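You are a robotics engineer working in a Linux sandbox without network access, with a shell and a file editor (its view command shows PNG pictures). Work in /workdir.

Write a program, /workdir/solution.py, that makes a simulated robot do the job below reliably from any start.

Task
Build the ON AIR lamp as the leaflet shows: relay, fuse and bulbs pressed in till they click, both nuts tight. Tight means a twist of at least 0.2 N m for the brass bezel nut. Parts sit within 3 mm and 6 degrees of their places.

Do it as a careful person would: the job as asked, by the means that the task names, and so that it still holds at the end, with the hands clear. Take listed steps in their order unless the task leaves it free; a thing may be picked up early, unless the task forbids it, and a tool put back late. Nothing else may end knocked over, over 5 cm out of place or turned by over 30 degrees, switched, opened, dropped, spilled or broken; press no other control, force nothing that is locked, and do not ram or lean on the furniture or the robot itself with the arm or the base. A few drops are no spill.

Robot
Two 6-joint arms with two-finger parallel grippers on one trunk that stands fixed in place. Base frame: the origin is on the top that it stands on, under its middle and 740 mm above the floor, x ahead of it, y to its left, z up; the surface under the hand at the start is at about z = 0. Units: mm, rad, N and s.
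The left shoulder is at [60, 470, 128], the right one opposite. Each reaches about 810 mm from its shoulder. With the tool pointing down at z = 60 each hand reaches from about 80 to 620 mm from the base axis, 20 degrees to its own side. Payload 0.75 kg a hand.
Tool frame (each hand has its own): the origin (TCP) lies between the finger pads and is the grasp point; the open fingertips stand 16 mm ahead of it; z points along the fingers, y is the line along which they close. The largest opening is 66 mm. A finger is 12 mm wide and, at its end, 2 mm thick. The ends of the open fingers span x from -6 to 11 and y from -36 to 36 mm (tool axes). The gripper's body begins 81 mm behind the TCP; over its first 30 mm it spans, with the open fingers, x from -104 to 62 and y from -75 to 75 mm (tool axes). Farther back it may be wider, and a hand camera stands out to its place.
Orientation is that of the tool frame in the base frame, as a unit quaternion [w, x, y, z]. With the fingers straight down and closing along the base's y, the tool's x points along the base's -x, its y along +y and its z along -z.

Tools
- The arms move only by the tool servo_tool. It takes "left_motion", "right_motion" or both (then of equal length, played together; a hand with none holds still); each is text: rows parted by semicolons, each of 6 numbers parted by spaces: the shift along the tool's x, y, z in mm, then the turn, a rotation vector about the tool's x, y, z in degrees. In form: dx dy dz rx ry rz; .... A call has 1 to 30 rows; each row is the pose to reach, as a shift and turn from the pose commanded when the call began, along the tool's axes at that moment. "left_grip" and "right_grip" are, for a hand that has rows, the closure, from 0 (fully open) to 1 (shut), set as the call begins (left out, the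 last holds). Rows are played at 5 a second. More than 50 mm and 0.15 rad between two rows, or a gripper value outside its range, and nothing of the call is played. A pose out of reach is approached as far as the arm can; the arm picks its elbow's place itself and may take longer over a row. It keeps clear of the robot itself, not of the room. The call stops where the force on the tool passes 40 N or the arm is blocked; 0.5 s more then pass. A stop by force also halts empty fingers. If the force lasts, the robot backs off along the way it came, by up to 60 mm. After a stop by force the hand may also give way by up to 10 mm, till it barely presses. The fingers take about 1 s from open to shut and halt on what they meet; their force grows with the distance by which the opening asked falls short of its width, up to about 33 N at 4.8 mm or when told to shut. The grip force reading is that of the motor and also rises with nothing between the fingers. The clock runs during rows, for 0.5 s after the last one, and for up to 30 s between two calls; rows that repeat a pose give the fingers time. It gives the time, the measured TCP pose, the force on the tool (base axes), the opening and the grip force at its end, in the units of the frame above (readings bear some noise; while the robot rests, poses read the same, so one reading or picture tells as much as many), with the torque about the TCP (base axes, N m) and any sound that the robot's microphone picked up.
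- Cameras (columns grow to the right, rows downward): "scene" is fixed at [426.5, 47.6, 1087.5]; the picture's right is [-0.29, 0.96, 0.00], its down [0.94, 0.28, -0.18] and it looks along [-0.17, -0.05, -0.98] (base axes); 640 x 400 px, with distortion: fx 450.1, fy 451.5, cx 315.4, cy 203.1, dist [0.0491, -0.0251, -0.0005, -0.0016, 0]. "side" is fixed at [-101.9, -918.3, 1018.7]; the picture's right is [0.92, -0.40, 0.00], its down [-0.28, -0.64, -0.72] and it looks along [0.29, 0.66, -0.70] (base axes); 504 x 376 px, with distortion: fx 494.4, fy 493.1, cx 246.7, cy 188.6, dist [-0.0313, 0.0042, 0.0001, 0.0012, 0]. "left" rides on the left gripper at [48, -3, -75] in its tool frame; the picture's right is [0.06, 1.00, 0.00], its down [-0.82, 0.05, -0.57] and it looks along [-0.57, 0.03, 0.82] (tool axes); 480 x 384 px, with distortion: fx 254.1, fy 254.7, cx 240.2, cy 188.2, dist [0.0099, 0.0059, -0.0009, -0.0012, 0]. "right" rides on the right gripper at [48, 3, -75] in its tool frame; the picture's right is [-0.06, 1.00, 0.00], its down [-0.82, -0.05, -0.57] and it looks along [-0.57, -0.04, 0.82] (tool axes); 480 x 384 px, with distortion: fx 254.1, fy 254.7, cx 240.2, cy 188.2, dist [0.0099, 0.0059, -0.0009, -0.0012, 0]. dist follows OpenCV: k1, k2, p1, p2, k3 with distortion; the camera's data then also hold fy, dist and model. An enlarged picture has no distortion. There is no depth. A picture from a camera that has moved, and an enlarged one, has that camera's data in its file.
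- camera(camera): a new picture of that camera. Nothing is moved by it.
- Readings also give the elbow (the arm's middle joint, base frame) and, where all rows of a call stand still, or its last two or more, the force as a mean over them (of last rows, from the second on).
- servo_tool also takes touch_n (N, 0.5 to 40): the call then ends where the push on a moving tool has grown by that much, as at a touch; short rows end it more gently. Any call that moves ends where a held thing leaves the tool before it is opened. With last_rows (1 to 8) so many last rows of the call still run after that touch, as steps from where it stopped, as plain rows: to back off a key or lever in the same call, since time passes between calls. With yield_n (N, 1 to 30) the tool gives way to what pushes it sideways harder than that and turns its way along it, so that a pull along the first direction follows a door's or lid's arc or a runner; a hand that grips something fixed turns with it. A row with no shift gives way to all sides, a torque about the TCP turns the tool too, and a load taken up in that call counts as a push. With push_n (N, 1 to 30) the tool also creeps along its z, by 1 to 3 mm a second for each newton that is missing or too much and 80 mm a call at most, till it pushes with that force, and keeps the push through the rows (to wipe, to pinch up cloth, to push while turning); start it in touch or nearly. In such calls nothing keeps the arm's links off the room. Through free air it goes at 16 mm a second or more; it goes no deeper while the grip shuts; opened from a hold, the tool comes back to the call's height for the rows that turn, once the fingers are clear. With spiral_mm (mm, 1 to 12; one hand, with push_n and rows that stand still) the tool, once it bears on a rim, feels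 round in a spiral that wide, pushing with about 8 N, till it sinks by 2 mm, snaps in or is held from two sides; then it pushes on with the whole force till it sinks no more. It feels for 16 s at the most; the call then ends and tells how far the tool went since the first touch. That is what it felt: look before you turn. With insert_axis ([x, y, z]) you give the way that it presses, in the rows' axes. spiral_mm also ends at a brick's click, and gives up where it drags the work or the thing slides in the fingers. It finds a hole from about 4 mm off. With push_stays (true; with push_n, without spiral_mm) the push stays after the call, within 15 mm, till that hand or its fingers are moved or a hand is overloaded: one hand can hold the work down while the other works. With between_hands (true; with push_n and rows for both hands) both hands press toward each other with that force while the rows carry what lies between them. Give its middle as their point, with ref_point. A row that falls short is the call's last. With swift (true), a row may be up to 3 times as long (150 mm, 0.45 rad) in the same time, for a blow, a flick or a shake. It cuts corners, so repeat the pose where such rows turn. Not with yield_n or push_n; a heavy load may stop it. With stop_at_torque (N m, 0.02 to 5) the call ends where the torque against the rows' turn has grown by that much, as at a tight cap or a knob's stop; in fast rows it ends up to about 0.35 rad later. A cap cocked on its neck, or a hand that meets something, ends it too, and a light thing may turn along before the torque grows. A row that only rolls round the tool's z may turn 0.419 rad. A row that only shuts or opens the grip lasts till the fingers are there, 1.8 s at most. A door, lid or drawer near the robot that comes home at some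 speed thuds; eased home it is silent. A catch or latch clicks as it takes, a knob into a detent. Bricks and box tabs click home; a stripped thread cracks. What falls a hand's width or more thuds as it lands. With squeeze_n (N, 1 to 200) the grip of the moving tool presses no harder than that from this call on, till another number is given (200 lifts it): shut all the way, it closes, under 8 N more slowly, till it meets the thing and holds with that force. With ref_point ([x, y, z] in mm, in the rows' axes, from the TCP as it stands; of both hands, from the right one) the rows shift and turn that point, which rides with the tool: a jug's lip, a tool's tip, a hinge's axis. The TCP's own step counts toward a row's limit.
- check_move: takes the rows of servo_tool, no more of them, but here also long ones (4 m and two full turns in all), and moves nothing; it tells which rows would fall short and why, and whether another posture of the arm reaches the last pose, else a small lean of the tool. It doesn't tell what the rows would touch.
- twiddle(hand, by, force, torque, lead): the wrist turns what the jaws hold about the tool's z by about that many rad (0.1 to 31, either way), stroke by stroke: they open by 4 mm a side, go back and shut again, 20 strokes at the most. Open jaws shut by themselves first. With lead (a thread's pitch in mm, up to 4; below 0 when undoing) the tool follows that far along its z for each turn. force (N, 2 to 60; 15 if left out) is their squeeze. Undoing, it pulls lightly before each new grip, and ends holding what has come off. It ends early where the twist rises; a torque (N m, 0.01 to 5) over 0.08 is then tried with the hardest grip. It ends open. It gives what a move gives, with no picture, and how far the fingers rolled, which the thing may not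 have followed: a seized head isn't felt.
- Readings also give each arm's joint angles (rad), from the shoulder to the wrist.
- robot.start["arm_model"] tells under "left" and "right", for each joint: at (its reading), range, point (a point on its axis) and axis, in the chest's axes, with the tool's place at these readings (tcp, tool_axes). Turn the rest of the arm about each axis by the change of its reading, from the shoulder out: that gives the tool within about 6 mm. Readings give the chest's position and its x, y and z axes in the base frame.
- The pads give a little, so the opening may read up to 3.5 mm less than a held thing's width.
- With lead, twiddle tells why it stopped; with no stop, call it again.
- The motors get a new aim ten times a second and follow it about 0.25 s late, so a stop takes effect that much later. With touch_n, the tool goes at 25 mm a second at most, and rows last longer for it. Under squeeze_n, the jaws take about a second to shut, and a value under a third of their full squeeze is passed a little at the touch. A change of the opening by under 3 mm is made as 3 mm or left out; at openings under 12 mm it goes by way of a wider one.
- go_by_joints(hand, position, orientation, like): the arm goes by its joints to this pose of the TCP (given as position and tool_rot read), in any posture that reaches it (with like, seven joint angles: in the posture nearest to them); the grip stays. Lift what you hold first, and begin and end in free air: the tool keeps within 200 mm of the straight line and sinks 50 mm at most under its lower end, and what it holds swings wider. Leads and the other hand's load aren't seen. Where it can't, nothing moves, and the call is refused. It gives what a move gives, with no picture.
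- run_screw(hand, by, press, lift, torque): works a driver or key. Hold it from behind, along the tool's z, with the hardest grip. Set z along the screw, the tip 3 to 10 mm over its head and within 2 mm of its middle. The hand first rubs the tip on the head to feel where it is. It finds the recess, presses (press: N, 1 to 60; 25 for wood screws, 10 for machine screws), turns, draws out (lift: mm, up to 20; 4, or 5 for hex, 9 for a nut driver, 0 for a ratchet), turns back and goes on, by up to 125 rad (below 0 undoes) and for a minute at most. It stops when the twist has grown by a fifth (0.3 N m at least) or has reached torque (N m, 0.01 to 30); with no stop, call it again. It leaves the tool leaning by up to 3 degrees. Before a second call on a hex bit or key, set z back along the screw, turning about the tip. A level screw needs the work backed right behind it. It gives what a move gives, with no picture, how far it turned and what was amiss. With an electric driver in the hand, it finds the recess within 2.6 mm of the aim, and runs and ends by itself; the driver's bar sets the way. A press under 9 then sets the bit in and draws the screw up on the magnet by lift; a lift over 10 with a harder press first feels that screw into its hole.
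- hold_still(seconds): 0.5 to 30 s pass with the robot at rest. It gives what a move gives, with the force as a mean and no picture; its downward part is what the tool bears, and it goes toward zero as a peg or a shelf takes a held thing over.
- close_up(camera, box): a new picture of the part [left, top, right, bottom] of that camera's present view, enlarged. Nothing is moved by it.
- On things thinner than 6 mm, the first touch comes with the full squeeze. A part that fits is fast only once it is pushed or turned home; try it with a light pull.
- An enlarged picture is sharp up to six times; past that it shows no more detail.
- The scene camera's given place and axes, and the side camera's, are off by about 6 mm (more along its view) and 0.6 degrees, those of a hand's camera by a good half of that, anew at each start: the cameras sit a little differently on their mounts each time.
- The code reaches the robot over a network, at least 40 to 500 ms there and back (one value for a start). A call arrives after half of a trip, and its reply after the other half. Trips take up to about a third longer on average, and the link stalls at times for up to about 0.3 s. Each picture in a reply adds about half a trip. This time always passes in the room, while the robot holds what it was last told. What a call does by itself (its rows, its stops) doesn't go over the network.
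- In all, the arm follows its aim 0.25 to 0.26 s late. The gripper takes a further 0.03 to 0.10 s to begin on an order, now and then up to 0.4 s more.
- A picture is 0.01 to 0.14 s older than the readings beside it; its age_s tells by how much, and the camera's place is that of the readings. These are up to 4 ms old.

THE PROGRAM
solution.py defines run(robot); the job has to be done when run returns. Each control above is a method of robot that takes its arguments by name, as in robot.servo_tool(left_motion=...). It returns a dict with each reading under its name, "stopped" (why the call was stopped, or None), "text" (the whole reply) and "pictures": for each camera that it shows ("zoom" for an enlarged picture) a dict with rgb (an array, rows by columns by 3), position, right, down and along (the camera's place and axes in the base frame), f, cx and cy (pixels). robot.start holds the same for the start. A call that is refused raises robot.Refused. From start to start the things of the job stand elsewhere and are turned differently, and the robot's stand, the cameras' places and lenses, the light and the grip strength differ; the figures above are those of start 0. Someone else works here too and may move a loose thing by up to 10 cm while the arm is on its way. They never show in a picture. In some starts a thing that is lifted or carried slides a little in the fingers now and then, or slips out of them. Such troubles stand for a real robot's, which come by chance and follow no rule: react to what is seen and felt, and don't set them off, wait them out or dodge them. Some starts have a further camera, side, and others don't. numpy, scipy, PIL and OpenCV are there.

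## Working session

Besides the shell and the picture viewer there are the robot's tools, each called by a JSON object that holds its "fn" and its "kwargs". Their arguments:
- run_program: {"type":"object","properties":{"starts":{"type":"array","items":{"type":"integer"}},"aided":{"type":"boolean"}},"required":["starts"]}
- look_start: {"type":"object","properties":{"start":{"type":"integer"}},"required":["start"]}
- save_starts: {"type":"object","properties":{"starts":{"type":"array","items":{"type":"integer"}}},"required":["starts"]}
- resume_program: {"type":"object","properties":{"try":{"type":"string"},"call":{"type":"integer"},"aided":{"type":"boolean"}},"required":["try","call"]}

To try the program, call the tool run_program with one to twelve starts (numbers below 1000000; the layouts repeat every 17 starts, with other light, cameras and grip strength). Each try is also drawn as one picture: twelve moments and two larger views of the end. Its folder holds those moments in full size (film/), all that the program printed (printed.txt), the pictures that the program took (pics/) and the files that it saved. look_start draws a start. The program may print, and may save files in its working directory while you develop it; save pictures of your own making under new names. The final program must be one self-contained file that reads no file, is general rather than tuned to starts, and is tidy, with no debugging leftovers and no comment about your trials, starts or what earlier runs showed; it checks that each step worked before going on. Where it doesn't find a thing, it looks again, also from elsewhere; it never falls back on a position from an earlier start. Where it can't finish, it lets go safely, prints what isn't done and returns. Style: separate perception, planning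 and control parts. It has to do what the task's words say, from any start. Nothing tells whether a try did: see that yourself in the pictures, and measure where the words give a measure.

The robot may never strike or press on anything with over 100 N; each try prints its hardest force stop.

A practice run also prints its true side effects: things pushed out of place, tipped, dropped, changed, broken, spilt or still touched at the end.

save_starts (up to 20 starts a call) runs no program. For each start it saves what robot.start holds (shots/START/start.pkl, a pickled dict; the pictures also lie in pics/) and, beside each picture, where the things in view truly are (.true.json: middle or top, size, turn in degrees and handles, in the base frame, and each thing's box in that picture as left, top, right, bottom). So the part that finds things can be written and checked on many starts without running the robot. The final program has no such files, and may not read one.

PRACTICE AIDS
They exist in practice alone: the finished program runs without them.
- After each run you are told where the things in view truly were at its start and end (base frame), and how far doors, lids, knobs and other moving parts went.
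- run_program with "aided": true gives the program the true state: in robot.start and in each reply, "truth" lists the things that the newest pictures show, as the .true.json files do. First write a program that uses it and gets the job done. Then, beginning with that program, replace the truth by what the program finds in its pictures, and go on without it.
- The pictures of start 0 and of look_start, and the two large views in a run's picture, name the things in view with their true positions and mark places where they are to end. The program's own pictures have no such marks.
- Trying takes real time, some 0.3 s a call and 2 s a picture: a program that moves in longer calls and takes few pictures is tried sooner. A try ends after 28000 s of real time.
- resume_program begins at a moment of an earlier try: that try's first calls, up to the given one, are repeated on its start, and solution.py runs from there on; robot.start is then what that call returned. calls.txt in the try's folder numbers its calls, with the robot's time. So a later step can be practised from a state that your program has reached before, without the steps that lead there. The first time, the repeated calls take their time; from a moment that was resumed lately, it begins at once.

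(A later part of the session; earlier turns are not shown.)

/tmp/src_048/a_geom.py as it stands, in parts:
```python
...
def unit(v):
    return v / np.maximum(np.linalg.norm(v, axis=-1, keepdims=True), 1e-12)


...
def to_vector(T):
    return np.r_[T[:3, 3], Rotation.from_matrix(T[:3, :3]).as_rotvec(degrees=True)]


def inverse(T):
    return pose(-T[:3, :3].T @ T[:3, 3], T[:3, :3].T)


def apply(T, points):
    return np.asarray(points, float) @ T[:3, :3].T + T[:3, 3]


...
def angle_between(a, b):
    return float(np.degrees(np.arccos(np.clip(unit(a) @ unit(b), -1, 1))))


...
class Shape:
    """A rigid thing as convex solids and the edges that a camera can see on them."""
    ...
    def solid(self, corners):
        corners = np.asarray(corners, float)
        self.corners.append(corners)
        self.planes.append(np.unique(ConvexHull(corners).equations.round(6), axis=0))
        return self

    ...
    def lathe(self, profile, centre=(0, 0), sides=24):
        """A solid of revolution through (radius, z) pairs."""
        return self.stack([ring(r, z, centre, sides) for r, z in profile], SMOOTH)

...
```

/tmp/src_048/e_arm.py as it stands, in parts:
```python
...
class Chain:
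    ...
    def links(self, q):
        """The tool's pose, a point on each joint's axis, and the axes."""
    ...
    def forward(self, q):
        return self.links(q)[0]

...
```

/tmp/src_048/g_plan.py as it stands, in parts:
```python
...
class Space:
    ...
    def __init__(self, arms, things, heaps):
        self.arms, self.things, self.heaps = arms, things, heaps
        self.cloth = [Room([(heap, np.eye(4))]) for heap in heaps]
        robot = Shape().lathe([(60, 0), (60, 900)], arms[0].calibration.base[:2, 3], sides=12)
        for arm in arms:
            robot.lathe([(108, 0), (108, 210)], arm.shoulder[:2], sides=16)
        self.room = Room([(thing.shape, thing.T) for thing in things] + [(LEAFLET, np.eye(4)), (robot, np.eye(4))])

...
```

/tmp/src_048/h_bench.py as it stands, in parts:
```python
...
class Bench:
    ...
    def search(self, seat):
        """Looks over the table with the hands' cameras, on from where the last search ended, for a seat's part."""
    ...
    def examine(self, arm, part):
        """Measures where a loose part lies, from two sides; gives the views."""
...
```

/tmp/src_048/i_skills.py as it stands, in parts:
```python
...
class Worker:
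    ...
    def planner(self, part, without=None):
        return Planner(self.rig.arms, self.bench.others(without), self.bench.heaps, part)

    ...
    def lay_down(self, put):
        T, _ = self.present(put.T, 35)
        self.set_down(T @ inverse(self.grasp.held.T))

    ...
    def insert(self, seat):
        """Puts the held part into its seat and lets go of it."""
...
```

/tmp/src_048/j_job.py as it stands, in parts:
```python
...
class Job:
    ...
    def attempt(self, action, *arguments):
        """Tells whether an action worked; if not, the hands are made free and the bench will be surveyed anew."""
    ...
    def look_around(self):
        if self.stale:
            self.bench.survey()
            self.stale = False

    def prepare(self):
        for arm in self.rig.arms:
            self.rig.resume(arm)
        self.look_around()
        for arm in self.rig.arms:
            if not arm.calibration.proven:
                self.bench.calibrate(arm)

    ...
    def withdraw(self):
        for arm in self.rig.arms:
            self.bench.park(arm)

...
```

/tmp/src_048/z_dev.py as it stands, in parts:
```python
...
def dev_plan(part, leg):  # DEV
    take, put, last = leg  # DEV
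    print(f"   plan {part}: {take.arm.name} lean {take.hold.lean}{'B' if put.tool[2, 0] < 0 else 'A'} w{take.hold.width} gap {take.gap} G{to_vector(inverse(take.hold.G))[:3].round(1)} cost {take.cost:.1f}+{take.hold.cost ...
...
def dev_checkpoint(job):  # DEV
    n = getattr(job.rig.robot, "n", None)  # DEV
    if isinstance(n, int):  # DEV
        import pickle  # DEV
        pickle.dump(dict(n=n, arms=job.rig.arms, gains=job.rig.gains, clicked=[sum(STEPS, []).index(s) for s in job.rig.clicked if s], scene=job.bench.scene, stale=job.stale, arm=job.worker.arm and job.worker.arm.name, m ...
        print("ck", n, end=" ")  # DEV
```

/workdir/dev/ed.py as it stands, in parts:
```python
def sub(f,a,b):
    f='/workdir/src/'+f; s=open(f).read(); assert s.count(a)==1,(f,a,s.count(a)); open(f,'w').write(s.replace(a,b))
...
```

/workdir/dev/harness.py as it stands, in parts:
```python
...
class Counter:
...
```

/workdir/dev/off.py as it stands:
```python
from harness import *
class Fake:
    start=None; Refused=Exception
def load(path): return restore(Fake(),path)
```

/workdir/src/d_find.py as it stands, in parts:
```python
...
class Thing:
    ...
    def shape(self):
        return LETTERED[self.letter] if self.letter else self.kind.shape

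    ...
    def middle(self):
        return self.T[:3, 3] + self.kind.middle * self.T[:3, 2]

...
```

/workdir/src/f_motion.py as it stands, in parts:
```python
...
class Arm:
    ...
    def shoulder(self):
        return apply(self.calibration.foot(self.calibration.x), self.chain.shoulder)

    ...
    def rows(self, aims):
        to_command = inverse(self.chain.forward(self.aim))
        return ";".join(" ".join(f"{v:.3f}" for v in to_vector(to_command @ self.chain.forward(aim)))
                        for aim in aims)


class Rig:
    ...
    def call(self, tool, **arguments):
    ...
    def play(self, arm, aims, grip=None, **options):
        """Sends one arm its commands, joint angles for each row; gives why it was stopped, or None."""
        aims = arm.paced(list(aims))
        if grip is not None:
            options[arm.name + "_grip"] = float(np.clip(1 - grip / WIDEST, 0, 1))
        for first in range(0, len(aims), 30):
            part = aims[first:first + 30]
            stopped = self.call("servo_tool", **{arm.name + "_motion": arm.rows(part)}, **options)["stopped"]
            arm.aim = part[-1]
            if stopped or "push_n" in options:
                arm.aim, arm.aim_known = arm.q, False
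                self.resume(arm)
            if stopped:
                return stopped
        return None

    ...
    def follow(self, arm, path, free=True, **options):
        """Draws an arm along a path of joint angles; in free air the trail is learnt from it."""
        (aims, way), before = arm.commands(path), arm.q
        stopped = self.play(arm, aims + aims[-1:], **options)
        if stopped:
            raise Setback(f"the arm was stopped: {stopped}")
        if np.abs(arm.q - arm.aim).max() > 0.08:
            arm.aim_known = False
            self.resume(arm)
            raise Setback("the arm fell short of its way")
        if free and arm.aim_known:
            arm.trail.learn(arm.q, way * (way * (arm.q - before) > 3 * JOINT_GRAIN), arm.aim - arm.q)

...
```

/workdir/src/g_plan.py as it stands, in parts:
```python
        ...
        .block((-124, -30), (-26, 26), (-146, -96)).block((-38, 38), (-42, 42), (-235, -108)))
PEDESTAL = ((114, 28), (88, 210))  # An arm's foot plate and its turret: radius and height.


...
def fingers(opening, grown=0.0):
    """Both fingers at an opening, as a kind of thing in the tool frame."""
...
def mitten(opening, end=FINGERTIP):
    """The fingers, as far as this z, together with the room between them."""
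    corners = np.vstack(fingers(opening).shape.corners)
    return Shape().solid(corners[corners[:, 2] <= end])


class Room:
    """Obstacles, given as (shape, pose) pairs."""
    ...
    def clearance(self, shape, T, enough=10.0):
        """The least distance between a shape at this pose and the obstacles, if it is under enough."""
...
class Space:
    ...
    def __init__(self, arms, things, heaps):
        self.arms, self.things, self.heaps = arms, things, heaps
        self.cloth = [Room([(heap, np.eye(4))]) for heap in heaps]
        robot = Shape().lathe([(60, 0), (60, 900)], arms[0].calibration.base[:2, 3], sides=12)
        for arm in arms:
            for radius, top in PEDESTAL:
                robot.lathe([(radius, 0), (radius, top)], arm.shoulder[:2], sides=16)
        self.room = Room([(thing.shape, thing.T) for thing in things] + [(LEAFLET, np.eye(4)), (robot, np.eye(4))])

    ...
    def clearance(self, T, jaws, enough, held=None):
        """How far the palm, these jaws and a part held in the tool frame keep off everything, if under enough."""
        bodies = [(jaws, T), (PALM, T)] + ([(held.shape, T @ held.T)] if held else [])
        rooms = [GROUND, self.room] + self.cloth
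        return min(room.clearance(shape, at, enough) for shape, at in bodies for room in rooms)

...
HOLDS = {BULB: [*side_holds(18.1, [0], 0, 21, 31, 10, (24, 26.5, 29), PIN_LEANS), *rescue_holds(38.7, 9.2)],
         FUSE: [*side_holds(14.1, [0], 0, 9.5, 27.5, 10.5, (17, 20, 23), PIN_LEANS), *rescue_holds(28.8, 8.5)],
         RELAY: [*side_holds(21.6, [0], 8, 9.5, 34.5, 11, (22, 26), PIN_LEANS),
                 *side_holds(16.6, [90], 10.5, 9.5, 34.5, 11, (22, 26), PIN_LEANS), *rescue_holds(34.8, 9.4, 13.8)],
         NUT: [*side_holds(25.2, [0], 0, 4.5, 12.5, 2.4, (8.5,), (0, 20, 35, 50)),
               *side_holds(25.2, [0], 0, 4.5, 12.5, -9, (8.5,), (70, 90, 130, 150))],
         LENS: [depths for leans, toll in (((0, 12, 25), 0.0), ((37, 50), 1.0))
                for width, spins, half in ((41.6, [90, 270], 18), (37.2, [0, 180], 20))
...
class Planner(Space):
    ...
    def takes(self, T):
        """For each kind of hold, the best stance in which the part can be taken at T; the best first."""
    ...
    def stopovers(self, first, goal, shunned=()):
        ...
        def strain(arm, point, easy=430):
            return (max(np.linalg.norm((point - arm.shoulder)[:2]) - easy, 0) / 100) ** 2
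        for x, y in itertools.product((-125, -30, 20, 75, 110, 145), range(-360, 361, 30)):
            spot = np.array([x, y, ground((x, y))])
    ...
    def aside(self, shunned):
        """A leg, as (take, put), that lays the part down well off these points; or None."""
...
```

```bash
cd /workdir/dev; cat > selfc.py <<'EOF'
from off import *
import re, collections
job=load('049_start208/ck0067.pkl'); arms={a.name:a for a in job.rig.arms}
data=pickle.load(open('/workdir/runs/050_start208/self.pkl','rb'))
why=collections.Counter(); B=[]; FREE=[]
for name,path,text in data:
    m=re.search(r'\(row (\d+): ([^;]*);(?: short by ([\d.]+) mm)?',text)
    if not m: why['ok']+=1; FREE+= [(name,q) for q in path[4:]]; continue
    k=int(m.group(1))-1; why[m.group(2),k<=4]+=1
    if k>4 and 'body' in m.group(2):
        B.append((name,path[k-1],path[k],float(m.group(3) or 0))); FREE+=[(name,q) for q in path[4:k]]
if __name__=='__main__':
    print(why,len(B),len(FREE))
    def hand(name,q):
        ch=arms[name].chain; T,P,A=ch.links(q); return T,P,ch
    parts=[Shape().solid(c) for c in PALM.corners]+[fingers(66).shape]
    for name,q0,q1,s in B[:60]:
        T,P,ch=hand(name,q1); row=[]
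        for sh in parts:
            pts=apply(T,sh.cloud)
            r=np.linalg.norm(pts[:,:2]-ch.shoulder[:2],axis=1)
            u=P[2]-P[1]; t=np.clip((pts-P[1])@u/(u@u),0,1); du=np.linalg.norm(pts-P[1]-t[:,None]*u,axis=1)
            k=r.argmin(); row.append(f"{r[k]:4.0f}@{pts[k,2]:3.0f}/{du.min():3.0f}")
        print(name[0],np.degrees(q1).round().astype(int),int(s),' '.join(row))
EOF
python selfc.py
```

```text
Counter({("the arm would meet the robot's body", False): 490, 'ok': 107, ('joint 6 at its end (1 is at the shoulder)', True): 96, ("the arm can't take that pose from this posture", True): 4, ('joint 4 at its end (1 is at the shoulder)', True): 2, ("the arm would meet the robot's body", True): 1}) 490 11301
l [ 11 -23 156   5  44 -91] 7   88@128/ 88  138@135/138  141@172/144  113@257/122  110@104/113
r [ 48  -5 155 -43  58  27] 6  108@ 47/129   97@ 92/100  183@ 67/192  116@ 90/122  113@ 32/135
l [ 65 -11 142 -22  82 -40] 10   98@171/ 98  133@177/133  171@142/171  136@194/136  104@141/104
r [ 15 -19 162  59  20  42] 3  108@ 76/120  160@113/161  136@124/136   85@205/ 94  139@ 63/154
r [ 78 -36 160 -44  86 -53] 10   32@170/ 44   89@203/108   77@126/ 77   62@153/ 67   60@155/ 65
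r [ 87 -16 154  -4  63  12] 9  106@110/107   70@111/ 72  168@106/169  108@140/108  100@ 81/109
l [ 24 -19 159 -42  42  -3] 8   96@ 94/102  110@124/110  170@138/170   98@217/106  116@ 79/126
l [ 13 -20 154  -9  48 -42] 11   91@101/ 92  112@140/112  170@114/170  111@132/111  105@ 69/109
r [ 36  -6 154 -35  61  84] 8   97@134/ 96   91@ 74/103  173@119/173  109@121/109  107@103/109
l [ 86 -20 141  -8  88 170] 11  127@179/133  161@150/163   50@248/ 68  125@215/137   94@ 90/101
r [ 64 -36 163   0  35 142] 5   94@119/ 95  146@143/147   55@145/ 58   48@242/ 80  109@ 99/113
l [ 22  10 146 -22  72  59] 4  124@126/119   98@ 91/105  190@ 86/193  136@122/130  111@-20/121
r [ 95 -20 156   3  47 -39] 10  101@101/102   92@ 88/ 94  173@115/174  105@128/105  108@ 67/111
l [ 29 -23 160  18  43 125] 5  104@128/104  157@132/157   55@ 91/ 59   87@244/ 93  114@100/117
r [  -1    4  159   60   65 -127] 8   81@103/ 84   97@ 53/120  152@140/145   99@ 88/105  103@ 80/114
l [ 38 -24 154  14  47 -90] 7   89@135/ 89  138@139/138  151@185/157  116@263/122  112@110/113
l [ -25   -9  148   19   59 -108] 6  104@108/106  150@ 85/156  163@127/163  144@129/144  116@ 70/127
r [ 48 -21 157   0  44 167] 9  133@122/134  177@126/177   29@159/ 29  113@249/114  136@ 96/140
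l [ 31   9 143 -13  76  28] 7  137@ 95/138  105@113/104  192@ 63/201  151@125/142   88@ -0/129
r [113 -10 149 -19  58  94] 6   97@111/ 99  138@ 80/145  170@127/170  135@127/135  111@ 75/119
l [ 67 -16 158  36  47 -85] 3   90@124/ 90   98@ 78/102  161@166/164  102@151/102  107@ 96/112
r [ 91   7 138   2  76 121] 4  138@130/131  183@ 81/189  159@141/149  168@139/155  108@ 30/136
l [ 69 -26 154   1  64   7] 11  101@127/101   66@124/ 66  164@132/164  100@157/104   98@ 95/103
r [138 -14 165 -70  46  99] 7  115@117/115   89@ 85/ 99  154@159/155   71@191/ 74  132@ 94/136
l [ 71  10 139  -3  75 -35] 4  135@117/130  127@110/125  199@ 74/206  160@129/149   93@ 20/126
r [ 31 -15 150 -13  56 -89] 10   97@116/ 98  158@104/160  146@118/146  133@134/133  114@ 81/119
l [-35  -3 163  78  49  -2] 6   99@ 65/112  141@102/143  142@ 84/148   91@182/ 83  130@ 48/145
r [ 56   1 150  36  66  26] 5   93@103/ 96  139@113/136  161@ 73/170  130@129/128  110@ 77/117
l [ 82 -31 155   7  48 -67] 7   78@147/ 80  111@150/113  148@197/157   87@274/105   99@123/100
l [ 26  -7 148 -13  58  89] 10   99@110/101  140@ 80/148  171@117/171  139@124/139  109@ 73/121
r [  16  -46  155  -15   73 -132] 11   76@202/ 92  122@207/132   27@173/ 42   54@278/ 85   83@177/ 92
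l [ 38  -7 140  16  83   9] 9  131@144/129  112@163/110  197@126/197  147@175/143  106@ 61/115
r [ 46 -16 153  12  47 -74] 3   95@100/ 95  125@ 80/129  172@118/172  121@123/121  112@ 65/116
l [ 51 -13 155  26  55 -63] 8  102@144/103   85@ 85/ 91  173@117/173  105@129/105  109@107/110
r [ -9 -21 157   2  33 -75] 5   96@108/ 98  142@120/143  156@159/159  105@239/121  121@ 87/128
l [ 12 -24 160  19  25  74] 6  102@ 98/106  151@124/151  138@148/139   90@230/110  131@ 81/139
r [ 13  11 138 -18  79  79] 7  129@135/117  136@ 90/141  201@108/195  164@127/152  112@ 43/123
l [ -2 -12 142  -5  76 -37] 4  111@159/112  114@153/115  188@141/188  135@181/136  105@ 57/108
r [ 37 -10 144 -15  68 150] 6  121@125/121  176@ 96/179  110@184/109  137@159/136  120@ 48/129
l [ 32 -21 160 -17  24  84] 10   93@ 91/100  132@ 99/135  152@152/154   87@218/100  120@ 72/133
r [ 41 -25 160  -4  38 156] 8  116@114/117  164@126/164   42@146/ 43   86@241/ 98  123@ 90/128
l [ 66  -7 152 -33  62  60] 6  124@157/122   93@ 95/ 97  188@118/188  120@137/119  127@123/127
r [ 51 -26 144  -7  80 154] 9  111@179/120  160@154/162   63@227/ 81  111@211/128  105@ 96/108
r [ 22 -16 169 -97  36 165] 4   97@ 61/118  122@ 55/138  128@141/129   58@180/ 62  128@ 50/150
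r [ 28   8 140 -24  82 121] 4  124@126/115  155@ 76/161  178@133/168  169@125/157  108@ 56/125
r [ 14 -16 151   6  51  89] 5   95@109/ 97  151@ 96/153  147@119/148  132@134/132  113@ 74/118
l [ 41  -6 158  84  35  78] 10  179@114/180  217@124/217   76@ 68/ 97  105@187/ 98  197@ 90/201
r [-26   2 166 113  53  41] 7  158@ 98/160  187@115/186   67@ 21/120   64@139/ 60  181@ 81/187
r [ -3 -31 153 -11  52 -70] 5   82@158/ 86  131@168/135  140@195/144   99@289/121  106@135/107
l [  -7  -20  153   -2   47 -129] 5  110@135/110  173@138/173  103@120/103  116@134/116  124@108/126
r [  69  -17  154   17   53 -113] 8   86@107/ 87  137@ 85/142  139@125/139  122@133/122  105@ 75/109
l [-27   3 168 110  52 -99] 10  135@  9/159  115@ 41/141  171@ 85/170   71@167/ 59  154@ 11/185
r [-13 -31 151  16  67  97] 5   76@173/ 81  141@192/144  111@157/114  100@177/110   95@159/ 96
l [106 -13 157 -32  74  63] 6   92@137/ 92   58@118/ 59  154@136/154   87@157/ 88   94@122/ 94
r [ 36 -19 170  77  35 -63] 3  102@ 50/120   78@ 70/ 97  149@119/149   58@196/ 67  114@ 39/142
l [ 30  16 133   2  83 -44] 7  160@128/144  154@113/145  222@ 78/221  188@132/167  112@ 34/142
r [136   2 148 -26  68  53] 4  131@116/129   97@100/101  194@101/196  133@134/129  124@ 80/131
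l [105 -25 168 -56  31  94] 9   95@ 99/ 99   78@ 81/ 92  137@158/140   46@201/ 62  111@ 76/123
r [ 85 -17 155 -27  49  88] 5   89@129/ 89  114@ 73/120  164@173/166  113@120/113  107@101/111
l [ 62 -27 156  -1  52  25] 9  106@115/107   79@104/ 80  170@131/170  100@143/101  108@ 82/109
```

```bash
cd /workdir/dev; cat > selfc2.py <<'EOF'
from selfc import *
from scipy.optimize import least_squares
def rel(name,q,s=0):
    ch=arms[name].chain; T=ch.forward(q).copy(); T[:2,3]-=ch.shoulder[:2]
    T[:2,3]+=s*unit(T[:2,3]); return T
TB=np.array([rel(n,q1,min(s,8)) for n,q0,q1,s in B]); ok=TB[:,2,3]>0
TF=np.array([rel(n,q) for n,q in FREE])
def cyl(P,r,top):
    a=np.linalg.norm(P[...,:2],axis=-1)-r; b=P[...,2]-top
    return np.where((a>0)&(b>0),np.hypot(a,b),np.maximum(a,b))
def model(x,T):
    S=x[4:].reshape(-1,4); P=np.einsum('nij,kj->nki',T[:,:3,:3],S[:,:3])+T[:,None,:3,3]
    return (np.minimum(cyl(P,x[0],x[1]),cyl(P,x[2],x[3]))-S[:,3])
x0=np.r_[100,20,60,130, 0,0,0,10, 0,0,-50,40, 0,50,-95,25, 0,-50,-95,25, 50,0,-95,30, 0,0,-150,50].astype(float)
near_=TF[np.linalg.norm(TF[:,:2,3],axis=1)<230][::3]
def res(x): return np.r_[model(x,TB).min(1),0.5*np.minimum(model(x,near_).min(1),0),0.03*(x-x0)]
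r=least_squares(res,x0,loss='soft_l1',f_scale=3)
x=r.x; print(x[:4].round(),'\n',x[4:].reshape(-1,4).round()); e=model(x,TB)
print(np.percentile(e.min(1),[1,5,25,50,75,95,99]).round(1),np.bincount(e.argmin(1)))
bad=np.argsort(-e.min(1))[:25]
for k in bad: print(round(e[k].min()),B[k][0],np.degrees(B[k][2]).round(),TB[k][:3,3].round(),e[k].argmin())
EOF
python selfc2.py
```

```text
[183.  61. 163. 147.] 
 [[   1.  -12.   28.  -55.]
 [  -3.   12.  -20.  -27.]
 [   1.   45.  -78.  -20.]
 [   4.  -43.  -34.  -31.]
 [  59.   -1.  -86.  -45.]
 [ -49.  -13. -133.    1.]]
[-16.2 -10.6  -3.9   0.7   5.   14.   23.6] [ 43 108 110 129  48  52]
40 right [ -54.  -58.  162.   48.   98. -115.] [131.  84. 146.] 1
32 right [102. -46. 155. -37.  97. -57.] [117.  61. 140.] 1
30 left [-32. -48. 154.  36.  96.  13.] [100. -81. 143.] 1
25 left [ 28.   6. 133.  11.  89.  15.] [ 110. -105.   65.] 1
24 left [-27.   3. 168. 110.  52. -99.] [248. -45.  15.] 2
24 left [ 27. -72. 156. -23.  79. 120.] [118.  29. 131.] 1
21 left [-18.  -9. 137.   5.  82.  29.] [148.  29.  76.] 1
21 left [120. -58. 157. -32.  85. 105.] [  64. -115.  123.] 1
19 left [ 63. -15. 163. -75.  30.  10.] [ 180. -144.   16.] 5
18 left [   9.    7.  152.   51.   66. -127.] [ 105. -164.   20.] 4
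17 left [ 25.   5. 145.  49.  64. 113.] [ 103. -200.   27.] 5
17 right [ 18.  -4. 138.   8.  82. -48.] [125.  71.  65.] 1
17 left [ -33.   -5.  169.  123.   41. -132.] [253.  34.  17.] 4
17 left [ 98. -74. 158. -24.  79. 111.] [  73. -100.  124.] 1
16 right [ 38.  12. 130.   9.  93.  64.] [ 98. 116.  59.] 0
16 right [-14. -29. 158.  52.  72.  92.] [152. 121. 100.] 5
15 left [ 38.  -7. 140.  16.  83.   9.] [  72. -129.   72.] 1
15 right [ 62.  -2. 142. -19.  79.  16.] [119.  83.  52.] 1
15 left [ -39.  -10.  148.   23.   61. -162.] [167.  43.  30.] 3
15 left [  10.   -4.  152.   39.   62. -101.] [ 114. -136.   26.] 3
15 right [-37. -64. 157.  32.  91.   1.] [103.  60. 131.] 0
14 left [ -34.  -13.  140.   20.   88. -134.] [147.  13.  98.] 3
14 left [  -9.  -18.  152.    2.   52. -143.] [163.  20.  25.] 5
14 right [ 30. -18. 151.  -3.  50. 125.] [160.  83.  26.] 5
14 right [132. -18. 148. -28.  87. 126.] [ 10. 136.  98.] 1
```

```bash
cd /workdir/dev; cat > selfc3.py <<'EOF'
from selfc import *
def rel(name,q,s=0):
    ch=arms[name].chain; T=ch.forward(q).copy(); T[:2,3]-=ch.shoulder[:2]
    T[:2,3]+=s*unit(T[:2,3]); return T
def low(T): return min(apply(T,PALM.cloud)[:,2].min()-5,apply(T,fingers(55).shape.cloud)[:,2].min())
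TB=np.array([T for T in (rel(n,q1,min(s,8)) for n,q0,q1,s in B) if low(T)>0]); print(len(TB))
for z in (0,-40,-60,-90,-120,-150):
    r=np.linalg.norm((TB[:,:3,3]+z*TB[:,:3,2])[:,:2],axis=1); print(z,np.percentile(r,[0,5,25,50,75,90,97,100]).round())
r=np.min([np.linalg.norm((TB[:,:3,3]+z*TB[:,:3,2])[:,:2],axis=1)-d for z,d in ((0,0),(-100,35),(-200,0))],0); print(np.percentile(r,[0,5,25,50,75,90,97,100]).round())
for R_,H in ((108,210),(88,210)):
    room=Room([(Shape().lathe([(R_,0),(R_,H)],sides=16).lathe([(114,0),(114,28)],sides=16),np.eye(4))])
    c=np.array([min(room.clearance(PALM,T,40),room.clearance(mitten(66),T,40)) for T in TB]); print(R_,np.percentile(c,[0,5,25,50,75,90,97,100]).round(),(c>5).mean(),(c>12).mean())
EOF
python selfc3.py
```

```text
272
0 [111. 124. 140. 156. 172. 196. 223. 276.]
-40 [101. 119. 144. 161. 174. 183. 203. 249.]
-60 [ 92. 118. 143. 163. 175. 184. 197. 236.]
-90 [ 80. 116. 145. 166. 180. 189. 212. 222.]
-120 [ 67. 109. 144. 167. 183. 201. 215. 246.]
-150 [ 53. 101. 144. 168. 189. 212. 236. 269.]
[ 32.  76. 110. 130. 142. 151. 156. 183.]
108 [-76. -58. -35. -19.  -5.   3.   9.  13.] 0.07720588235294118 0.003676470588235294
88 [-67. -45. -17.  -0.  11.  18.  24.  31.] 0.4007352941176471 0.23529411764705882
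```

```bash
cd /workdir/dev; python - <<'EOF'
from ed import *
sub('g_plan.py','''            for radius, top in PEDESTAL:
                robot.lathe([(radius, 0), (radius, top)], arm.shoulder[:2], sides=16)
''','''            robot.lathe([(108, 0), (108, 210)], arm.shoulder[:2], sides=16)
''')
sub('g_plan.py','''PEDESTAL = ((114, 28), (88, 210))  # An arm's foot plate and its turret: radius and height.
''','')
EOF
nproc; python sweep_ped.py lens 200 > /tmp/s1 & python sweep_ped.py bulb 80 > /tmp/s2 &  python sweep_ped.py nut 60 > /tmp/s3 & python sweep_ped.py relay 60 > /tmp/s4 ; wait; tail -n 30 /tmp/s[1-4]
```

```text
2
==> /tmp/s1 <==
(130, np.False_) n, fail, stopover [8, 0, 7]
(130, np.True_) n, fail, stopover [6, 5, 1]
(140, np.False_) n, fail, stopover [13, 0, 10]
(140, np.True_) n, fail, stopover [17, 8, 9]
(150, np.False_) n, fail, stopover [20, 0, 13]
(150, np.True_) n, fail, stopover [15, 1, 12]
(160, np.False_) n, fail, stopover [19, 0, 7]
(160, np.True_) n, fail, stopover [15, 0, 13]
(170, np.False_) n, fail, stopover [21, 0, 8]
(170, np.True_) n, fail, stopover [14, 0, 12]
(180, np.False_) n, fail, stopover [20, 0, 10]
(180, np.True_) n, fail, stopover [20, 0, 10]
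(190, np.False_) n, fail, stopover [5, 0, 2]
(190, np.True_) n, fail, stopover [7, 0, 5]
228.24665570259094

==> /tmp/s2 <==
(130, np.False_) n, fail, stopover [9, 0, 7]
(140, np.False_) n, fail, stopover [10, 0, 5]
(150, np.False_) n, fail, stopover [16, 0, 10]
(160, np.False_) n, fail, stopover [13, 1, 5]
(170, np.False_) n, fail, stopover [14, 0, 5]
(180, np.False_) n, fail, stopover [14, 0, 4]
(190, np.False_) n, fail, stopover [4, 0, 2]
233.05312824249268

==> /tmp/s3 <==
(130, np.False_) n, fail, stopover [6, 0, 0]
(140, np.False_) n, fail, stopover [9, 0, 0]
(150, np.False_) n, fail, stopover [12, 0, 0]
(160, np.False_) n, fail, stopover [9, 0, 0]
(170, np.False_) n, fail, stopover [10, 0, 1]
(180, np.False_) n, fail, stopover [11, 0, 0]
(190, np.False_) n, fail, stopover [3, 0, 0]
90.85453176498413

==> /tmp/s4 <==
(130, np.False_) n, fail, stopover [6, 2, 3]
(140, np.False_) n, fail, stopover [9, 2, 4]
(150, np.False_) n, fail, stopover [12, 1, 8]
(160, np.False_) n, fail, stopover [9, 0, 6]
(170, np.False_) n, fail, stopover [10, 0, 5]
(180, np.False_) n, fail, stopover [11, 0, 6]
(190, np.False_) n, fail, stopover [3, 0, 3]
66.92738747596741
```

```bash
cd /workdir/dev; python - <<'EOF'
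from ed import *
sub('g_plan.py','((37, 50), 1.0))','((37, 50, 62), 1.0))')
EOF
python - <<'EOF'
import sys; sys.path.insert(0,'/workdir/dev')
from off import *
for d in HOLDS[LENS][24:36:2]:
    print([(h.lean,round(h.cost,2),to_vector(inverse(h.G))[:3].round(1).tolist()) for h in d])
EOF
python sweep_ped.py lens 200; grep -n -B8 -A14 "214 servo_tool\] left hand out" ../runs/0*/printed.txt | cut -c1-220 | head -40
```

```text
[(37, np.float64(1.8), [-7.6, 0.0, 26.3]), (37, np.float64(1.87), [-7.6, 0.0, 27.8])]
[(50, np.float64(1.85), [-10.3, 0.0, 25.3])]
[(62, np.float64(1.83), [-12.1, 0.0, 22.5])]
[(37, np.float64(1.8), [-7.6, 0.0, 26.3]), (37, np.float64(1.87), [-7.6, 0.0, 27.8])]
[(50, np.float64(1.85), [-10.3, 0.0, 25.3])]
[(62, np.float64(1.83), [-12.1, 0.0, 22.5])]
(130, np.False_) n, fail, stopover [8, 0, 7]
(130, np.True_) n, fail, stopover [6, 5, 1]
(140, np.False_) n, fail, stopover [13, 0, 10]
(140, np.True_) n, fail, stopover [17, 8, 9]
(150, np.False_) n, fail, stopover [20, 0, 13]
(150, np.True_) n, fail, stopover [15, 1, 12]
(160, np.False_) n, fail, stopover [19, 0, 7]
(160, np.True_) n, fail, stopover [15, 0, 13]
(170, np.False_) n, fail, stopover [21, 0, 8]
(170, np.True_) n, fail, stopover [14, 0, 12]
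(180, np.False_) n, fail, stopover [20, 0, 10]
(180, np.True_) n, fail, stopover [20, 0, 10]
(190, np.False_) n, fail, stopover [5, 0, 2]
(190, np.True_) n, fail, stopover [7, 0, 5]
161.83045887947083
../runs/013_start11/printed.txt-1-board [261.04  34.37   0.     0.     0.     0.  ] [  7.84  -0.41 -19.89   0.08  -0.11   0.22] 0.9731072785735165 7 [-253.02  -36.12    0.      0.      0.      0.22]
../runs/013_start11/printed.txt-2-left 15.0/2.64(0.68) 5.2/0.31(0.78) 2.4/0.15(0.74) 0.4/0.32(0.80) 0.6/0.03(0.90) 0.2/0.08(0.83) 0.3/0.21(0.72) 0.2/0.03(0.91)
../runs/013_start11/printed.txt-3-   [-9.88  3.14  0.35  0.04 -0.12  0.33 -0.08  0.28 -0.11  1.84 -1.81 -1.66  0.   -0.   -0.07 -0.07  0.    0.    1.13  0.96 -0.08  0.01 -0.09  0.11]
../runs/013_start11/printed.txt-4-   [213 servo_tool] left hand out of reach, approached as far as the arm can: row 2 (row 2: the arm would meet the robot's body; short by 18.0 mm and 0.0 rad) 
../runs/013_start11/printed.txt:5:   [214 servo_tool] left hand out of reach, approached as far as the arm can: row 1 (row 1: the arm would meet the robot's body; short by 6.0 mm and 0.017 rad) 
../runs/013_start11/printed.txt-6-   [227 hold_still]  [('left', array([117., -49., 153., -33.,  94., 121.]), array([  0. ,   4.9,   9.6,   1. , -12. ,   6.8]))]
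../runs/013_start11/printed.txt-7-Traceback (most recent call last):
../runs/013_start11/printed.txt-8-  File "/workdir/src/f_motion.py", line 125, in call
../runs/013_start11/printed.txt-9-    self.reply = getattr(self.robot, tool)(**arguments)
../runs/013_start11/printed.txt-10-                 ~~~~~~~~~~~~~~~~~~~~~~~~~^^^^^^^^^^^^^
../runs/013_start11/printed.txt-12-    return self._answer()
../runs/013_start11/printed.txt-13-           ~~~~~~~~~~~~^^
../runs/013_start11/printed.txt-15-    raise Refused(got["refused"])
../runs/013_start11/printed.txt-16-Refused: row 1 steps farther than a row can; nothing moved
../runs/013_start11/printed.txt-17-
../runs/013_start11/printed.txt-18-During handling of the above exception, another exception occurred:
../runs/013_start11/printed.txt-19-
```

```bash
cd /workdir/dev; python - <<'EOF'
from ed import *
sub('g_plan.py','((37, 50, 62), 1.0))','((37, 50), 1.0))')
sub('f_motion.py','''            stopped = self.call("servo_tool", **{arm.name + "_motion": arm.rows(part)}, **options)["stopped"]
            arm.aim = part[-1]
            if stopped or "push_n" in options:
''','''            reply = self.call("servo_tool", **{arm.name + "_motion": arm.rows(part)}, **options)
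            stopped, arm.aim = reply["stopped"], part[-1]
            if stopped or "push_n" in options or "out of reach" in reply["text"]:
''')
sub('f_motion.py','''        if np.abs(arm.q - arm.aim).max() > 0.08:
''','''        if np.abs(arm.q - aims[-1]).max() > 0.08:
''')
sub('g_plan.py','''            return (max(np.linalg.norm((point - arm.shoulder)[:2]) - easy, 0) / 100) ** 2
''','''            reach = np.linalg.norm((point - arm.shoulder)[:2])
            return (max(reach - easy, 0) / 100) ** 2 + (max(220 - reach, 0) / 50) ** 2
''')
EOF
cat > ../solution.py <<'EOF'
import sys; sys.path.insert(0,'/workdir/dev')
from harness import *
def run(robot):
    job=Job(Counter(robot)); job.prepare(); b=job.bench; w=job.worker; rig=job.rig
    core.dev_checkpoint(job)
    allh=list(HOLDS[LENS]); done=[]
    def dist(t): return min(np.linalg.norm((t.middle-a.shoulder)[:2]) for a in rig.arms)
    def one(lean):
        job.look_around()
        part=min([t for t in b.things if t.kind is LENS and t.letter not in done],key=dist)
        print('LENS',part,part.middle.round(),round(dist(part)),'tilt',round(angle_between(part.T[:3,2],UP)))
        HOLDS[LENS][:]=[d for d in allh if lean is None or d and d[0].lean==lean]
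        views=w.examine(part,w.planner(part).aside([part.middle]))
        take,put=w.planner(part).aside([part.middle]); core.dev_plan(part,(take,put,False))
        w.take(part,take,put,views); w.lay_down(put); done.append(part.letter)
        w.examine(part,(take,put))
    for lean in (None,50,37,50):
        any(job.attempt(one,lean) for _ in range(3))
    job.withdraw()
EOF
```

```text
(no output)
```

{"fn": "run_program", "kwargs": {"starts": [225,220,227], "aided": true}}

```text
start 225: the program crashed; ended at 285 s after 114 calls; force stops 0; side effects: none; picture: runs/051_start225/film.png
truly, at the start (base frame, mm): white reflector grid middle [370.0, 35.0, 32.0], turned -90.0 degrees; red letter lens middle [170.0, -351.0, 17.0], turned 115.0 degrees; red letter lens middle [285.0, -207.0, 21.0], turned -153.0 degrees; red letter lens middle [265.0, 297.0, 21.0], turned 158.0 degrees; red letter lens middle [330.0, 477.0, 11.0], turned 65.0 degrees; red letter lens middle [165.0, 224.0, 16.0], turned 170.0 degrees; black lamp bezel middle [463.0, 35.0, 22.0], turned -90.0 degrees; blue tally relay middle [424.0, 263.0, 19.0], turned -129.0 degrees; orange fuse carrier middle [428.0, -194.0, 17.0], turned 167.0 degrees; push-in bulb middle [363.0, 370.0, 19.0], turned 19.0 degrees; push-in bulb middle [502.0, 443.0, 14.0], turned 77.0 degrees; push-in bulb middle [402.0, 314.0, 19.0], turned -63.0 degrees; push-in bulb middle [495.0, -249.0, 19.0], turned -169.0 degrees; push-in bulb middle [416.0, -300.0, 19.0], turned -120.0 degrees; brass bezel nut middle [382.0, -341.0, 17.0], turned -72.0 degrees; brass bezel nut middle [493.0, -297.0, 17.0], turned -37.0 degrees
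truly, at the end (base frame, mm): white reflector grid middle [370.0, 35.0, 32.0], turned -90.0 degrees; red letter lens middle [230.0, -265.0, 21.0], turned 120.0 degrees; red letter lens middle [285.0, -207.0, 21.0], turned -153.0 degrees; red letter lens middle [265.0, 297.0, 21.0], turned 158.0 degrees; red letter lens middle [330.0, 477.0, 11.0], turned 65.0 degrees; red letter lens middle [165.0, 224.0, 16.0], turned 170.0 degrees; black lamp bezel middle [463.0, 35.0, 22.0], turned -90.0 degrees; blue tally relay middle [424.0, 263.0, 19.0], turned -129.0 degrees; orange fuse carrier middle [427.0, -194.0, 17.0], turned 159.0 degrees; push-in bulb middle [362.0, 373.0, 19.0], turned 106.0 degrees; push-in bulb middle [502.0, 443.0, 14.0], turned 80.0 degrees; push-in bulb middle [400.0, 311.0, 19.0], turned -135.0 degrees; push-in bulb middle [494.0, -245.0, 19.0], turned 103.0 degrees; push-in bulb middle [413.0, -299.0, 19.0], turned 169.0 degrees; brass bezel nut middle [382.0, -341.0, 17.0], turned -72.0 degrees; brass bezel nut middle [493.0, -297.0, 17.0], turned -37.0 degrees
.57]
      frame base 0.98 [ 0.23 -0.03  0.96 -0.06 -0.96 -0.  ]
      frame grid 1.0 [-0.11  0.07  0.67  0.13  0.06  0.03]
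      frame bezel 0.99 [-0.26  0.04  0.39 -0.02  0.59  0.  ]
   survey: gr[110,,,0] be[203,,,0] A[,,5,262] I[,70,442] N[,,25,-242] R[-96,189] O[,-91,-387] re[160,231] fu[,169,-225] nu[,122,-376] nu[,233,-332] bu[243,414] bu[,157,-327] bu[137,284] bu[,243,-283] bu[,95,333]
       cal 13.5/3.68(0.94,577)       cal 8.2/1.46(0.88,670)       cal 2.2/0.34(0.97,731)       cal 0.9/0.38(0.87,595)       cal 0.7/0.24(0.96,224)       cal 0.5/0.09(0.90,309)       cal 0.7/0.25(1.00,162)       cal 0.4/0.23(0.92,341)      agreeing 8
       cal 19.3/3.66(0.89,578)       cal 8.5/0.64(0.98,535)       cal 4.0/0.46(0.99,400)       cal 1.9/0.13(0.97,603)       cal 0.7/0.11(0.98,162)       cal 0.8/0.36(0.97,288)       cal 0.1/0.19(1.00,171)       cal 0.5/0.06(0.99,303)      agreeing 8
ck 71 LENS lens O [ -91. -387.   19.] 162 tilt 11
   #1 examine lens O score 0.88 moved [-0.7 0.6 1.8] [ 39.6  -0.6 -175.3] cal 0.2/0.04(1.00,23)
   plan lens O: right lean 25A w37.2 gap 7 G[-4.8  0.  28. ] cost 0.4+0.9+0.0 stopover [ -30. -300.   10.]
   #2 hover lens O score 0.98 moved [0.3 0.1 0.1] [-0.4 0.8 -0.1] cal 0.4/0.10(0.89,44)
      grasp off [-0.01 -0.39  0.12] closed 36.7 37.2
   #3 in hand lens O score 0.98 moved [ 0.2 -0.1 0.7] [ 0.1 0.8 -0.1] cal 0.4/0.07(1.00,16)
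   #4 in hand lens O score 0.91 moved [ 0.1 0. -0.1] [-0.1 -0.3 0.1] cal 0.2/0.05(0.98,45)
   #5 examine lens O score 0.96 moved [-0.2 0.1 -0.3] [0. 0.3 0.2] cal 0.2/0.05(1.00,56)
LENS lens R [-96. 189.  20.] 265 tilt 12
   #6 examine lens R score 0.85 moved [-0.2 -0.2 -0.6] [-0.1 -2. -0.2] cal 0.1/0.10(0.92,225)
Traceback (most recent call last):
  File "solution.py", line 18, in run
    any(job.attempt(one,lean) for _ in range(3))
    ~~~^^^^^^^^^^^^^^^^^^^^^^^^^^^^^^^^^^^^^^^^^
  File "solution.py", line 18, in <genexpr>
    any(job.attempt(one,lean) for _ in range(3))
        ~~~~~~~~~~~^^^^^^^^^^
  File "/workdir/src/j_job.py", line 25, in attempt
    action(*arguments)
    ~~~~~~^^^^^^^^^^^^
  File "solution.py", line 14, in one
    take,put=w.planner(part).aside([part.middle]); core.dev_plan(part,(take,put,False))
    ^^^^^^^^
TypeError: cannot unpack non-iterable NoneType object

start 220: the program crashed; ended at 257 s after 109 calls; force stops 0; side effects: none; picture: runs/051_start220/film.png
truly, at the start (base frame, mm): white reflector grid middle [370.0, -65.0, 32.0], turned -90.0 degrees; red letter lens middle [280.0, -432.0, 21.0], turned -13.0 degrees; red letter lens middle [200.0, -417.0, 21.0], turned 93.0 degrees; red letter lens middle [170.0, 166.0, 17.0], turned -177.0 degrees; red letter lens middle [468.0, 341.0, 19.0], turned 62.0 degrees; red letter lens middle [151.0, 90.0, 11.0], turned 24.0 degrees; black lamp bezel middle [463.0, -65.0, 22.0], turned -90.0 degrees; blue tally relay middle [385.0, 201.0, 19.0], turned 83.0 degrees; orange fuse carrier middle [539.0, -411.0, 7.0], turned 72.0 degrees; push-in bulb middle [345.0, 197.0, 19.0], turned 168.0 degrees; push-in bulb middle [329.0, 327.0, 19.0], turned 151.0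 degrees; push-in bulb middle [418.0, 148.0, 19.0], turned -170.0 degrees; push-in bulb middle [417.0, -430.0, 19.0], turned -170.0 degrees; push-in bulb middle [398.0, -477.0, 11.0], turned -112.0 degrees; brass bezel nut middle [287.0, -292.0, 17.0], turned 99.0 degrees; brass bezel nut middle [381.0, -377.0, 17.0], turned 118.0 degrees
truly, at the end (base frame, mm): white reflector grid middle [370.0, -65.0, 32.0], turned -90.0 degrees; red letter lens middle [280.0, -432.0, 21.0], turned -13.0 degrees; red letter lens middle [371.0, -304.0, 21.0], turned 120.0 degrees; red letter lens middle [170.0, 166.0, 17.0], turned -177.0 degrees; red letter lens middle [468.0, 341.0, 19.0], turned 62.0 degrees; red letter lens middle [151.0, 90.0, 11.0], turned 24.0 degrees; black lamp bezel middle [463.0, -65.0, 22.0], turned -90.0 degrees; blue tally relay middle [385.0, 201.0, 19.0], turned 83.0 degrees; orange fuse carrier middle [539.0, -411.0, 7.0], turned 72.0 degrees; push-in bulb middle [345.0, 197.0, 19.0], turned 168.0 degrees; push-in bulb middle [329.0, 327.0, 19.0], turned 151.0 degrees; push-in bulb middle [418.0, 148.0, 19.0], turned -170.0 degrees; push-in bulb middle [417.0, -430.0, 19.0], turned -170.0 degrees; push-in bulb middle [398.0, -477.0, 11.0], turned -112.0 degrees; brass bezel nut middle [287.0, -292.0, 17.0], turned 99.0 degrees; brass bezel nut middle [381.0, -377.0, 17.0], turned 118.0 degrees
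9]
      resume True [0. 0. 0.]
      frame base 0.95 [-0.62 -0.29  1.27 -0.05  1.36 -0.01]
      frame grid 0.99 [ 0.07 -0.03  0.44 -0.06 -0.12 -0.01]
      frame bezel 1.0 [ 0.02  0.01 -0.11 -0.09  0.08 -0.  ]
   survey: gr[110,,,0] be[203,,,0] O[,,20,-367] N[,-60,-352] R[-109,,155] I[208,406] A[-90,229] re[129,265] fu[,275,-344] nu[,,27,-227] nu[,121,-312] bu[,65,385] bu[,141,-419] bu[156,221] bu[,83,254] bu[,158,-373]
       cal 20.3/2.82(0.92,573)       cal 5.7/0.50(0.90,585)       cal 1.5/0.37(0.98,740)       cal 0.6/0.20(0.94,208)       cal 0.7/0.16(0.91,314)       cal 0.3/0.21(0.98,162)       cal 0.4/0.16(0.94,341)      agreeing 7
       cal 9.2/3.69(0.97,564)       cal 9.2/0.86(0.97,493)       cal 4.0/0.17(0.99,661)       cal 0.8/0.26(0.97,609)       cal 0.8/0.17(0.98,169)       cal 0.8/0.23(0.93,291)       cal 0.6/0.12(1.00,165)       cal 0.5/0.10(0.98,306)      agreeing 8
ck 67 LENS lens N [ -60. -352.   26.] 153 tilt 2
   #1 examine lens N score 0.90 moved [ 0.1 -0. -1. ] [ 2.5  2.5 179.5] cal 0.3/0.08(0.94,87)
   plan lens N: right lean 25A w37.2 gap 7 G[-4.8  0.  28. ] cost 0.0+0.9+0.0 stopover [ 110. -240.   10.]
   #2 hover lens N score 0.98 moved [-0.3 0.7 0.3] [ 0.3 0.1 -0. ] cal 0.1/0.08(1.00,54)
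      grasp off [-0.33  0.38 -0.49] closed 36.7 37.2
   #3 in hand lens N score 0.97 moved [-0.4 0.3 -0.3] [ 0.1 0.8 -0.2] cal 0.3/0.06(1.00,39)
   #4 in hand lens N score 0.96 moved [-0. -0.1 -0. ] [-0.1 -0. -0.1] cal 0.4/0.20(0.97,93)
   #5 examine lens N score 0.97 moved [ 0.3 0.2 -0.7] [0.4 0.6 0.2] cal 0.4/0.11(0.96,300)
LENS lens O [  20. -367.   26.] 227 tilt 1
   #6 examine lens O score 0.97 moved [ 0. -0. -1.] [ 2.1  1.2 179.8] cal 0.4/0.06(0.97,39)
Traceback (most recent call last):
  File "solution.py", line 18, in run
    any(job.attempt(one,lean) for _ in range(3))
    ~~~^^^^^^^^^^^^^^^^^^^^^^^^^^^^^^^^^^^^^^^^^
  File "solution.py", line 18, in <genexpr>
    any(job.attempt(one,lean) for _ in range(3))
        ~~~~~~~~~~~^^^^^^^^^^
  File "/workdir/src/j_job.py", line 25, in attempt
    action(*arguments)
    ~~~~~~^^^^^^^^^^^^
  File "solution.py", line 14, in one
    take,put=w.planner(part).aside([part.middle]); core.dev_plan(part,(take,put,False))
    ^^^^^^^^
TypeError: cannot unpack non-iterable NoneType object

start 227: the program crashed; ended at 288 s after 111 calls; force stops 0; side effects: none; picture: runs/051_start227/film.png
truly, at the start (base frame, mm): white reflector grid middle [370.0, 35.0, 32.0], turned -90.0 degrees; red letter lens middle [269.0, -357.0, 21.0], turned -87.0 degrees; red letter lens middle [220.0, -221.0, 21.0], turned -76.0 degrees; red letter lens middle [153.0, 253.0, 11.0], turned 12.0 degrees; red letter lens middle [391.0, 405.0, 21.0], turned -120.0 degrees; red letter lens middle [200.0, 403.0, 21.0], turned 74.0 degrees; black lamp bezel middle [463.0, 35.0, 22.0], turned -90.0 degrees; blue tally relay middle [372.0, 304.0, 19.0], turned 83.0 degrees; orange fuse carrier middle [433.0, -172.0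, 17.0], turned -117.0 degrees; push-in bulb middle [460.0, 467.0, 9.0], turned -73.0 degrees; push-in bulb middle [305.0, 276.0, 19.0], turned -142.0 degrees; push-in bulb middle [434.0, 266.0, 18.0], turned -146.0 degrees; push-in bulb middle [485.0, -167.0, 19.0], turned -110.0 degrees; push-in bulb middle [324.0, -298.0, 19.0], turned -101.0 degrees; brass bezel nut middle [514.0, -293.0, 9.0], turned 107.0 degrees; brass bezel nut middle [390.0, -354.0, 17.0], turned 159.0 degrees
truly, at the end (base frame, mm): white reflector grid middle [370.0, 35.0, 32.0], turned -90.0 degrees; red letter lens middle [269.0, -357.0, 21.0], turned -87.0 degrees; red letter lens middle [220.0, -221.0, 21.0], turned -76.0 degrees; red letter lens middle [153.0, 253.0, 11.0], turned 12.0 degrees; red letter lens middle [391.0, 405.0, 21.0], turned -120.0 degrees; red letter lens middle [229.0, 305.0, 21.0], turned 60.0 degrees; black lamp bezel middle [463.0, 35.0, 22.0], turned -90.0 degrees; blue tally relay middle [372.0, 304.0, 19.0], turned 83.0 degrees; orange fuse carrier middle [433.0, -172.0, 17.0], turned -117.0 degrees; push-in bulb middle [460.0, 467.0, 9.0], turned -73.0 degrees; push-in bulb middle [305.0, 276.0, 19.0], turned -142.0 degrees; push-in bulb middle [434.0, 266.0, 18.0], turned -146.0 degrees; push-in bulb middle [485.0, -167.0, 19.0], turned -110.0 degrees; push-in bulb middle [324.0, -298.0, 19.0], turned -101.0 degrees; brass bezel nut middle [514.0, -293.0, 9.0], turned 107.0 degrees; brass bezel nut middle [390.0, -354.0, 17.0], turned 159.0 degrees
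.05  0.01]
      frame base 0.99 [-0.03  0.35  1.44  0.07  0.59 -0.03]
      frame grid 0.99 [ 0.11  0.14  0.69  0.11  0.06 -0.01]
      frame bezel 0.97 [-0.61 -1.45 -5.08 -0.56  0.82  0.04]
   survey: gr[110,,,0] be[202,,-1] A[-106,,219] I[131,370] R[-60,368] N[,-39,-255] O[,,,9,-391] re[116,267] fu[,177,-209] nu[,255,-327] nu[,130,-389] bu[198,440] bu[,233,-205] bu[180,226] bu[,,56,-332] bu[,49,234]
       cal 6.1/4.95(0.86,603)       cal 1.8/1.07(0.81,617)       cal 1.0/0.27(0.94,722)       cal 2.1/0.65(0.88,600)       cal 1.7/0.27(0.93,237)       cal 1.0/0.54(0.91,301)       cal 0.9/0.29(0.99,170)       cal 0.8/0.13(0.94,339)      agreeing 8
       cal 11.7/3.61(0.80,561)       cal 10.3/2.04(0.83,491)       cal 1.8/0.46(0.89,758)       cal 1.4/0.52(0.89,637)       cal 1.0/0.24(0.93,179)       cal 1.6/1.29(0.91,301)       cal 0.2/0.16(0.96,165)       cal 0.8/0.27(0.95,325)      agreeing 7
ck 69 LENS lens R [-60. 368.  26.] 157 tilt 0
   #1 examine lens R score 0.81 moved [-0.4 -0.1 -1.3] [-0.8 -0.2 0.1] cal 0.2/0.11(1.00,25)
   plan lens R: left lean 25A w37.2 gap 7 G[-4.8  0.  28. ] cost 0.0+0.9+0.0 stopover [-30. 270.  10.]
   #2 hover lens R score 0.90 moved [-0.1 0. -0. ] [ 0.2 0. -0. ] cal 0.1/0.10(0.98,46)
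      grasp off [0.34 0.21 0.07] closed 37.1 37.2
   #3 in hand lens R score 0.87 moved [ 0.7 -0.3 0.7] [-0.2 0.9 -0. ] cal 0.0/0.00(0.00,0)
   #4 in hand lens R score 0.88 moved [ 0.1 -0.  0.1] [-0.1 -0.1 -0.1] cal 0.5/0.17(0.84,69)
   #5 examine lens R score 0.83 moved [-0.3 0.6 0.1] [ 0.4 0.2 -0. ] cal 0.3/0.09(1.00,83)
LENS lens A [-106.  219.   17.] 239 tilt 1
   #6 examine lens A score 0.88 moved [-0.8 -0.8 -2.5] [-0.1 -0.6 0. ] cal 0.5/0.19(0.96,260)
Traceback (most recent call last):
  File "solution.py", line 18, in run
    any(job.attempt(one,lean) for _ in range(3))
    ~~~^^^^^^^^^^^^^^^^^^^^^^^^^^^^^^^^^^^^^^^^^
  File "solution.py", line 18, in <genexpr>
    any(job.attempt(one,lean) for _ in range(3))
        ~~~~~~~~~~~^^^^^^^^^^
  File "/workdir/src/j_job.py", line 25, in attempt
    action(*arguments)
    ~~~~~~^^^^^^^^^^^^
  File "solution.py", line 14, in one
    take,put=w.planner(part).aside([part.middle]); core.dev_plan(part,(take,put,False))
    ^^^^^^^^
TypeError: cannot unpack non-iterable NoneType object
```

```bash
cd /workdir/dev; cat > t50.py <<'EOF'
from off import *
job=load('051_start220/ck0067.pkl'); b=job.bench; w=job.worker
allh=list(HOLDS[LENS]); print(len(allh),[ (d[0].lean if d else None) for d in allh])
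for lean in (37,50):
  HOLDS[LENS][:]=[d for d in allh if d and d[0].lean==lean]
  for part in [t for t in b.things if t.kind is LENS]:
    p=w.planner(part); tk=p.takes(part.T)
    print(lean,part,len(tk),[round(t.cost,1) for t in tk], p.aside([part.middle]) is not None)
EOF
python t50.py
```

```text
40 [0, 0, 12, 12, 25, 25, 0, 0, 12, 12, 25, 25, 0, 0, 12, 12, 25, 25, 0, 0, 12, 12, 25, 25, 37, 37, 50, None, 37, 37, 50, None, 37, 37, 50, None, 37, 37, 50, None]
37 lens O 8 [np.float64(0.1), np.float64(0.1), np.float64(0.2), np.float64(0.2), np.float64(0.3), np.float64(0.3), np.float64(0.4), np.float64(0.4)] True
37 lens N 6 [np.float64(0.4), np.float64(0.4), np.float64(0.4), np.float64(0.4), np.float64(0.6), np.float64(0.6)] True
37 lens R 1 [np.float64(0.1)] True
37 lens I 8 [np.float64(0.3), np.float64(0.3), np.float64(0.3), np.float64(0.3), np.float64(1.1), np.float64(1.1), np.float64(1.2), np.float64(1.2)] True
37 lens A 5 [np.float64(0.0), np.float64(0.1), np.float64(0.5), np.float64(0.9), np.float64(1.1)] True
50 lens O 0 [] False
50 lens N 0 [] False
50 lens R 0 [] False
50 lens I 2 [np.float64(0.5), np.float64(0.5)] False
50 lens A 1 [np.float64(0.3)] False
```

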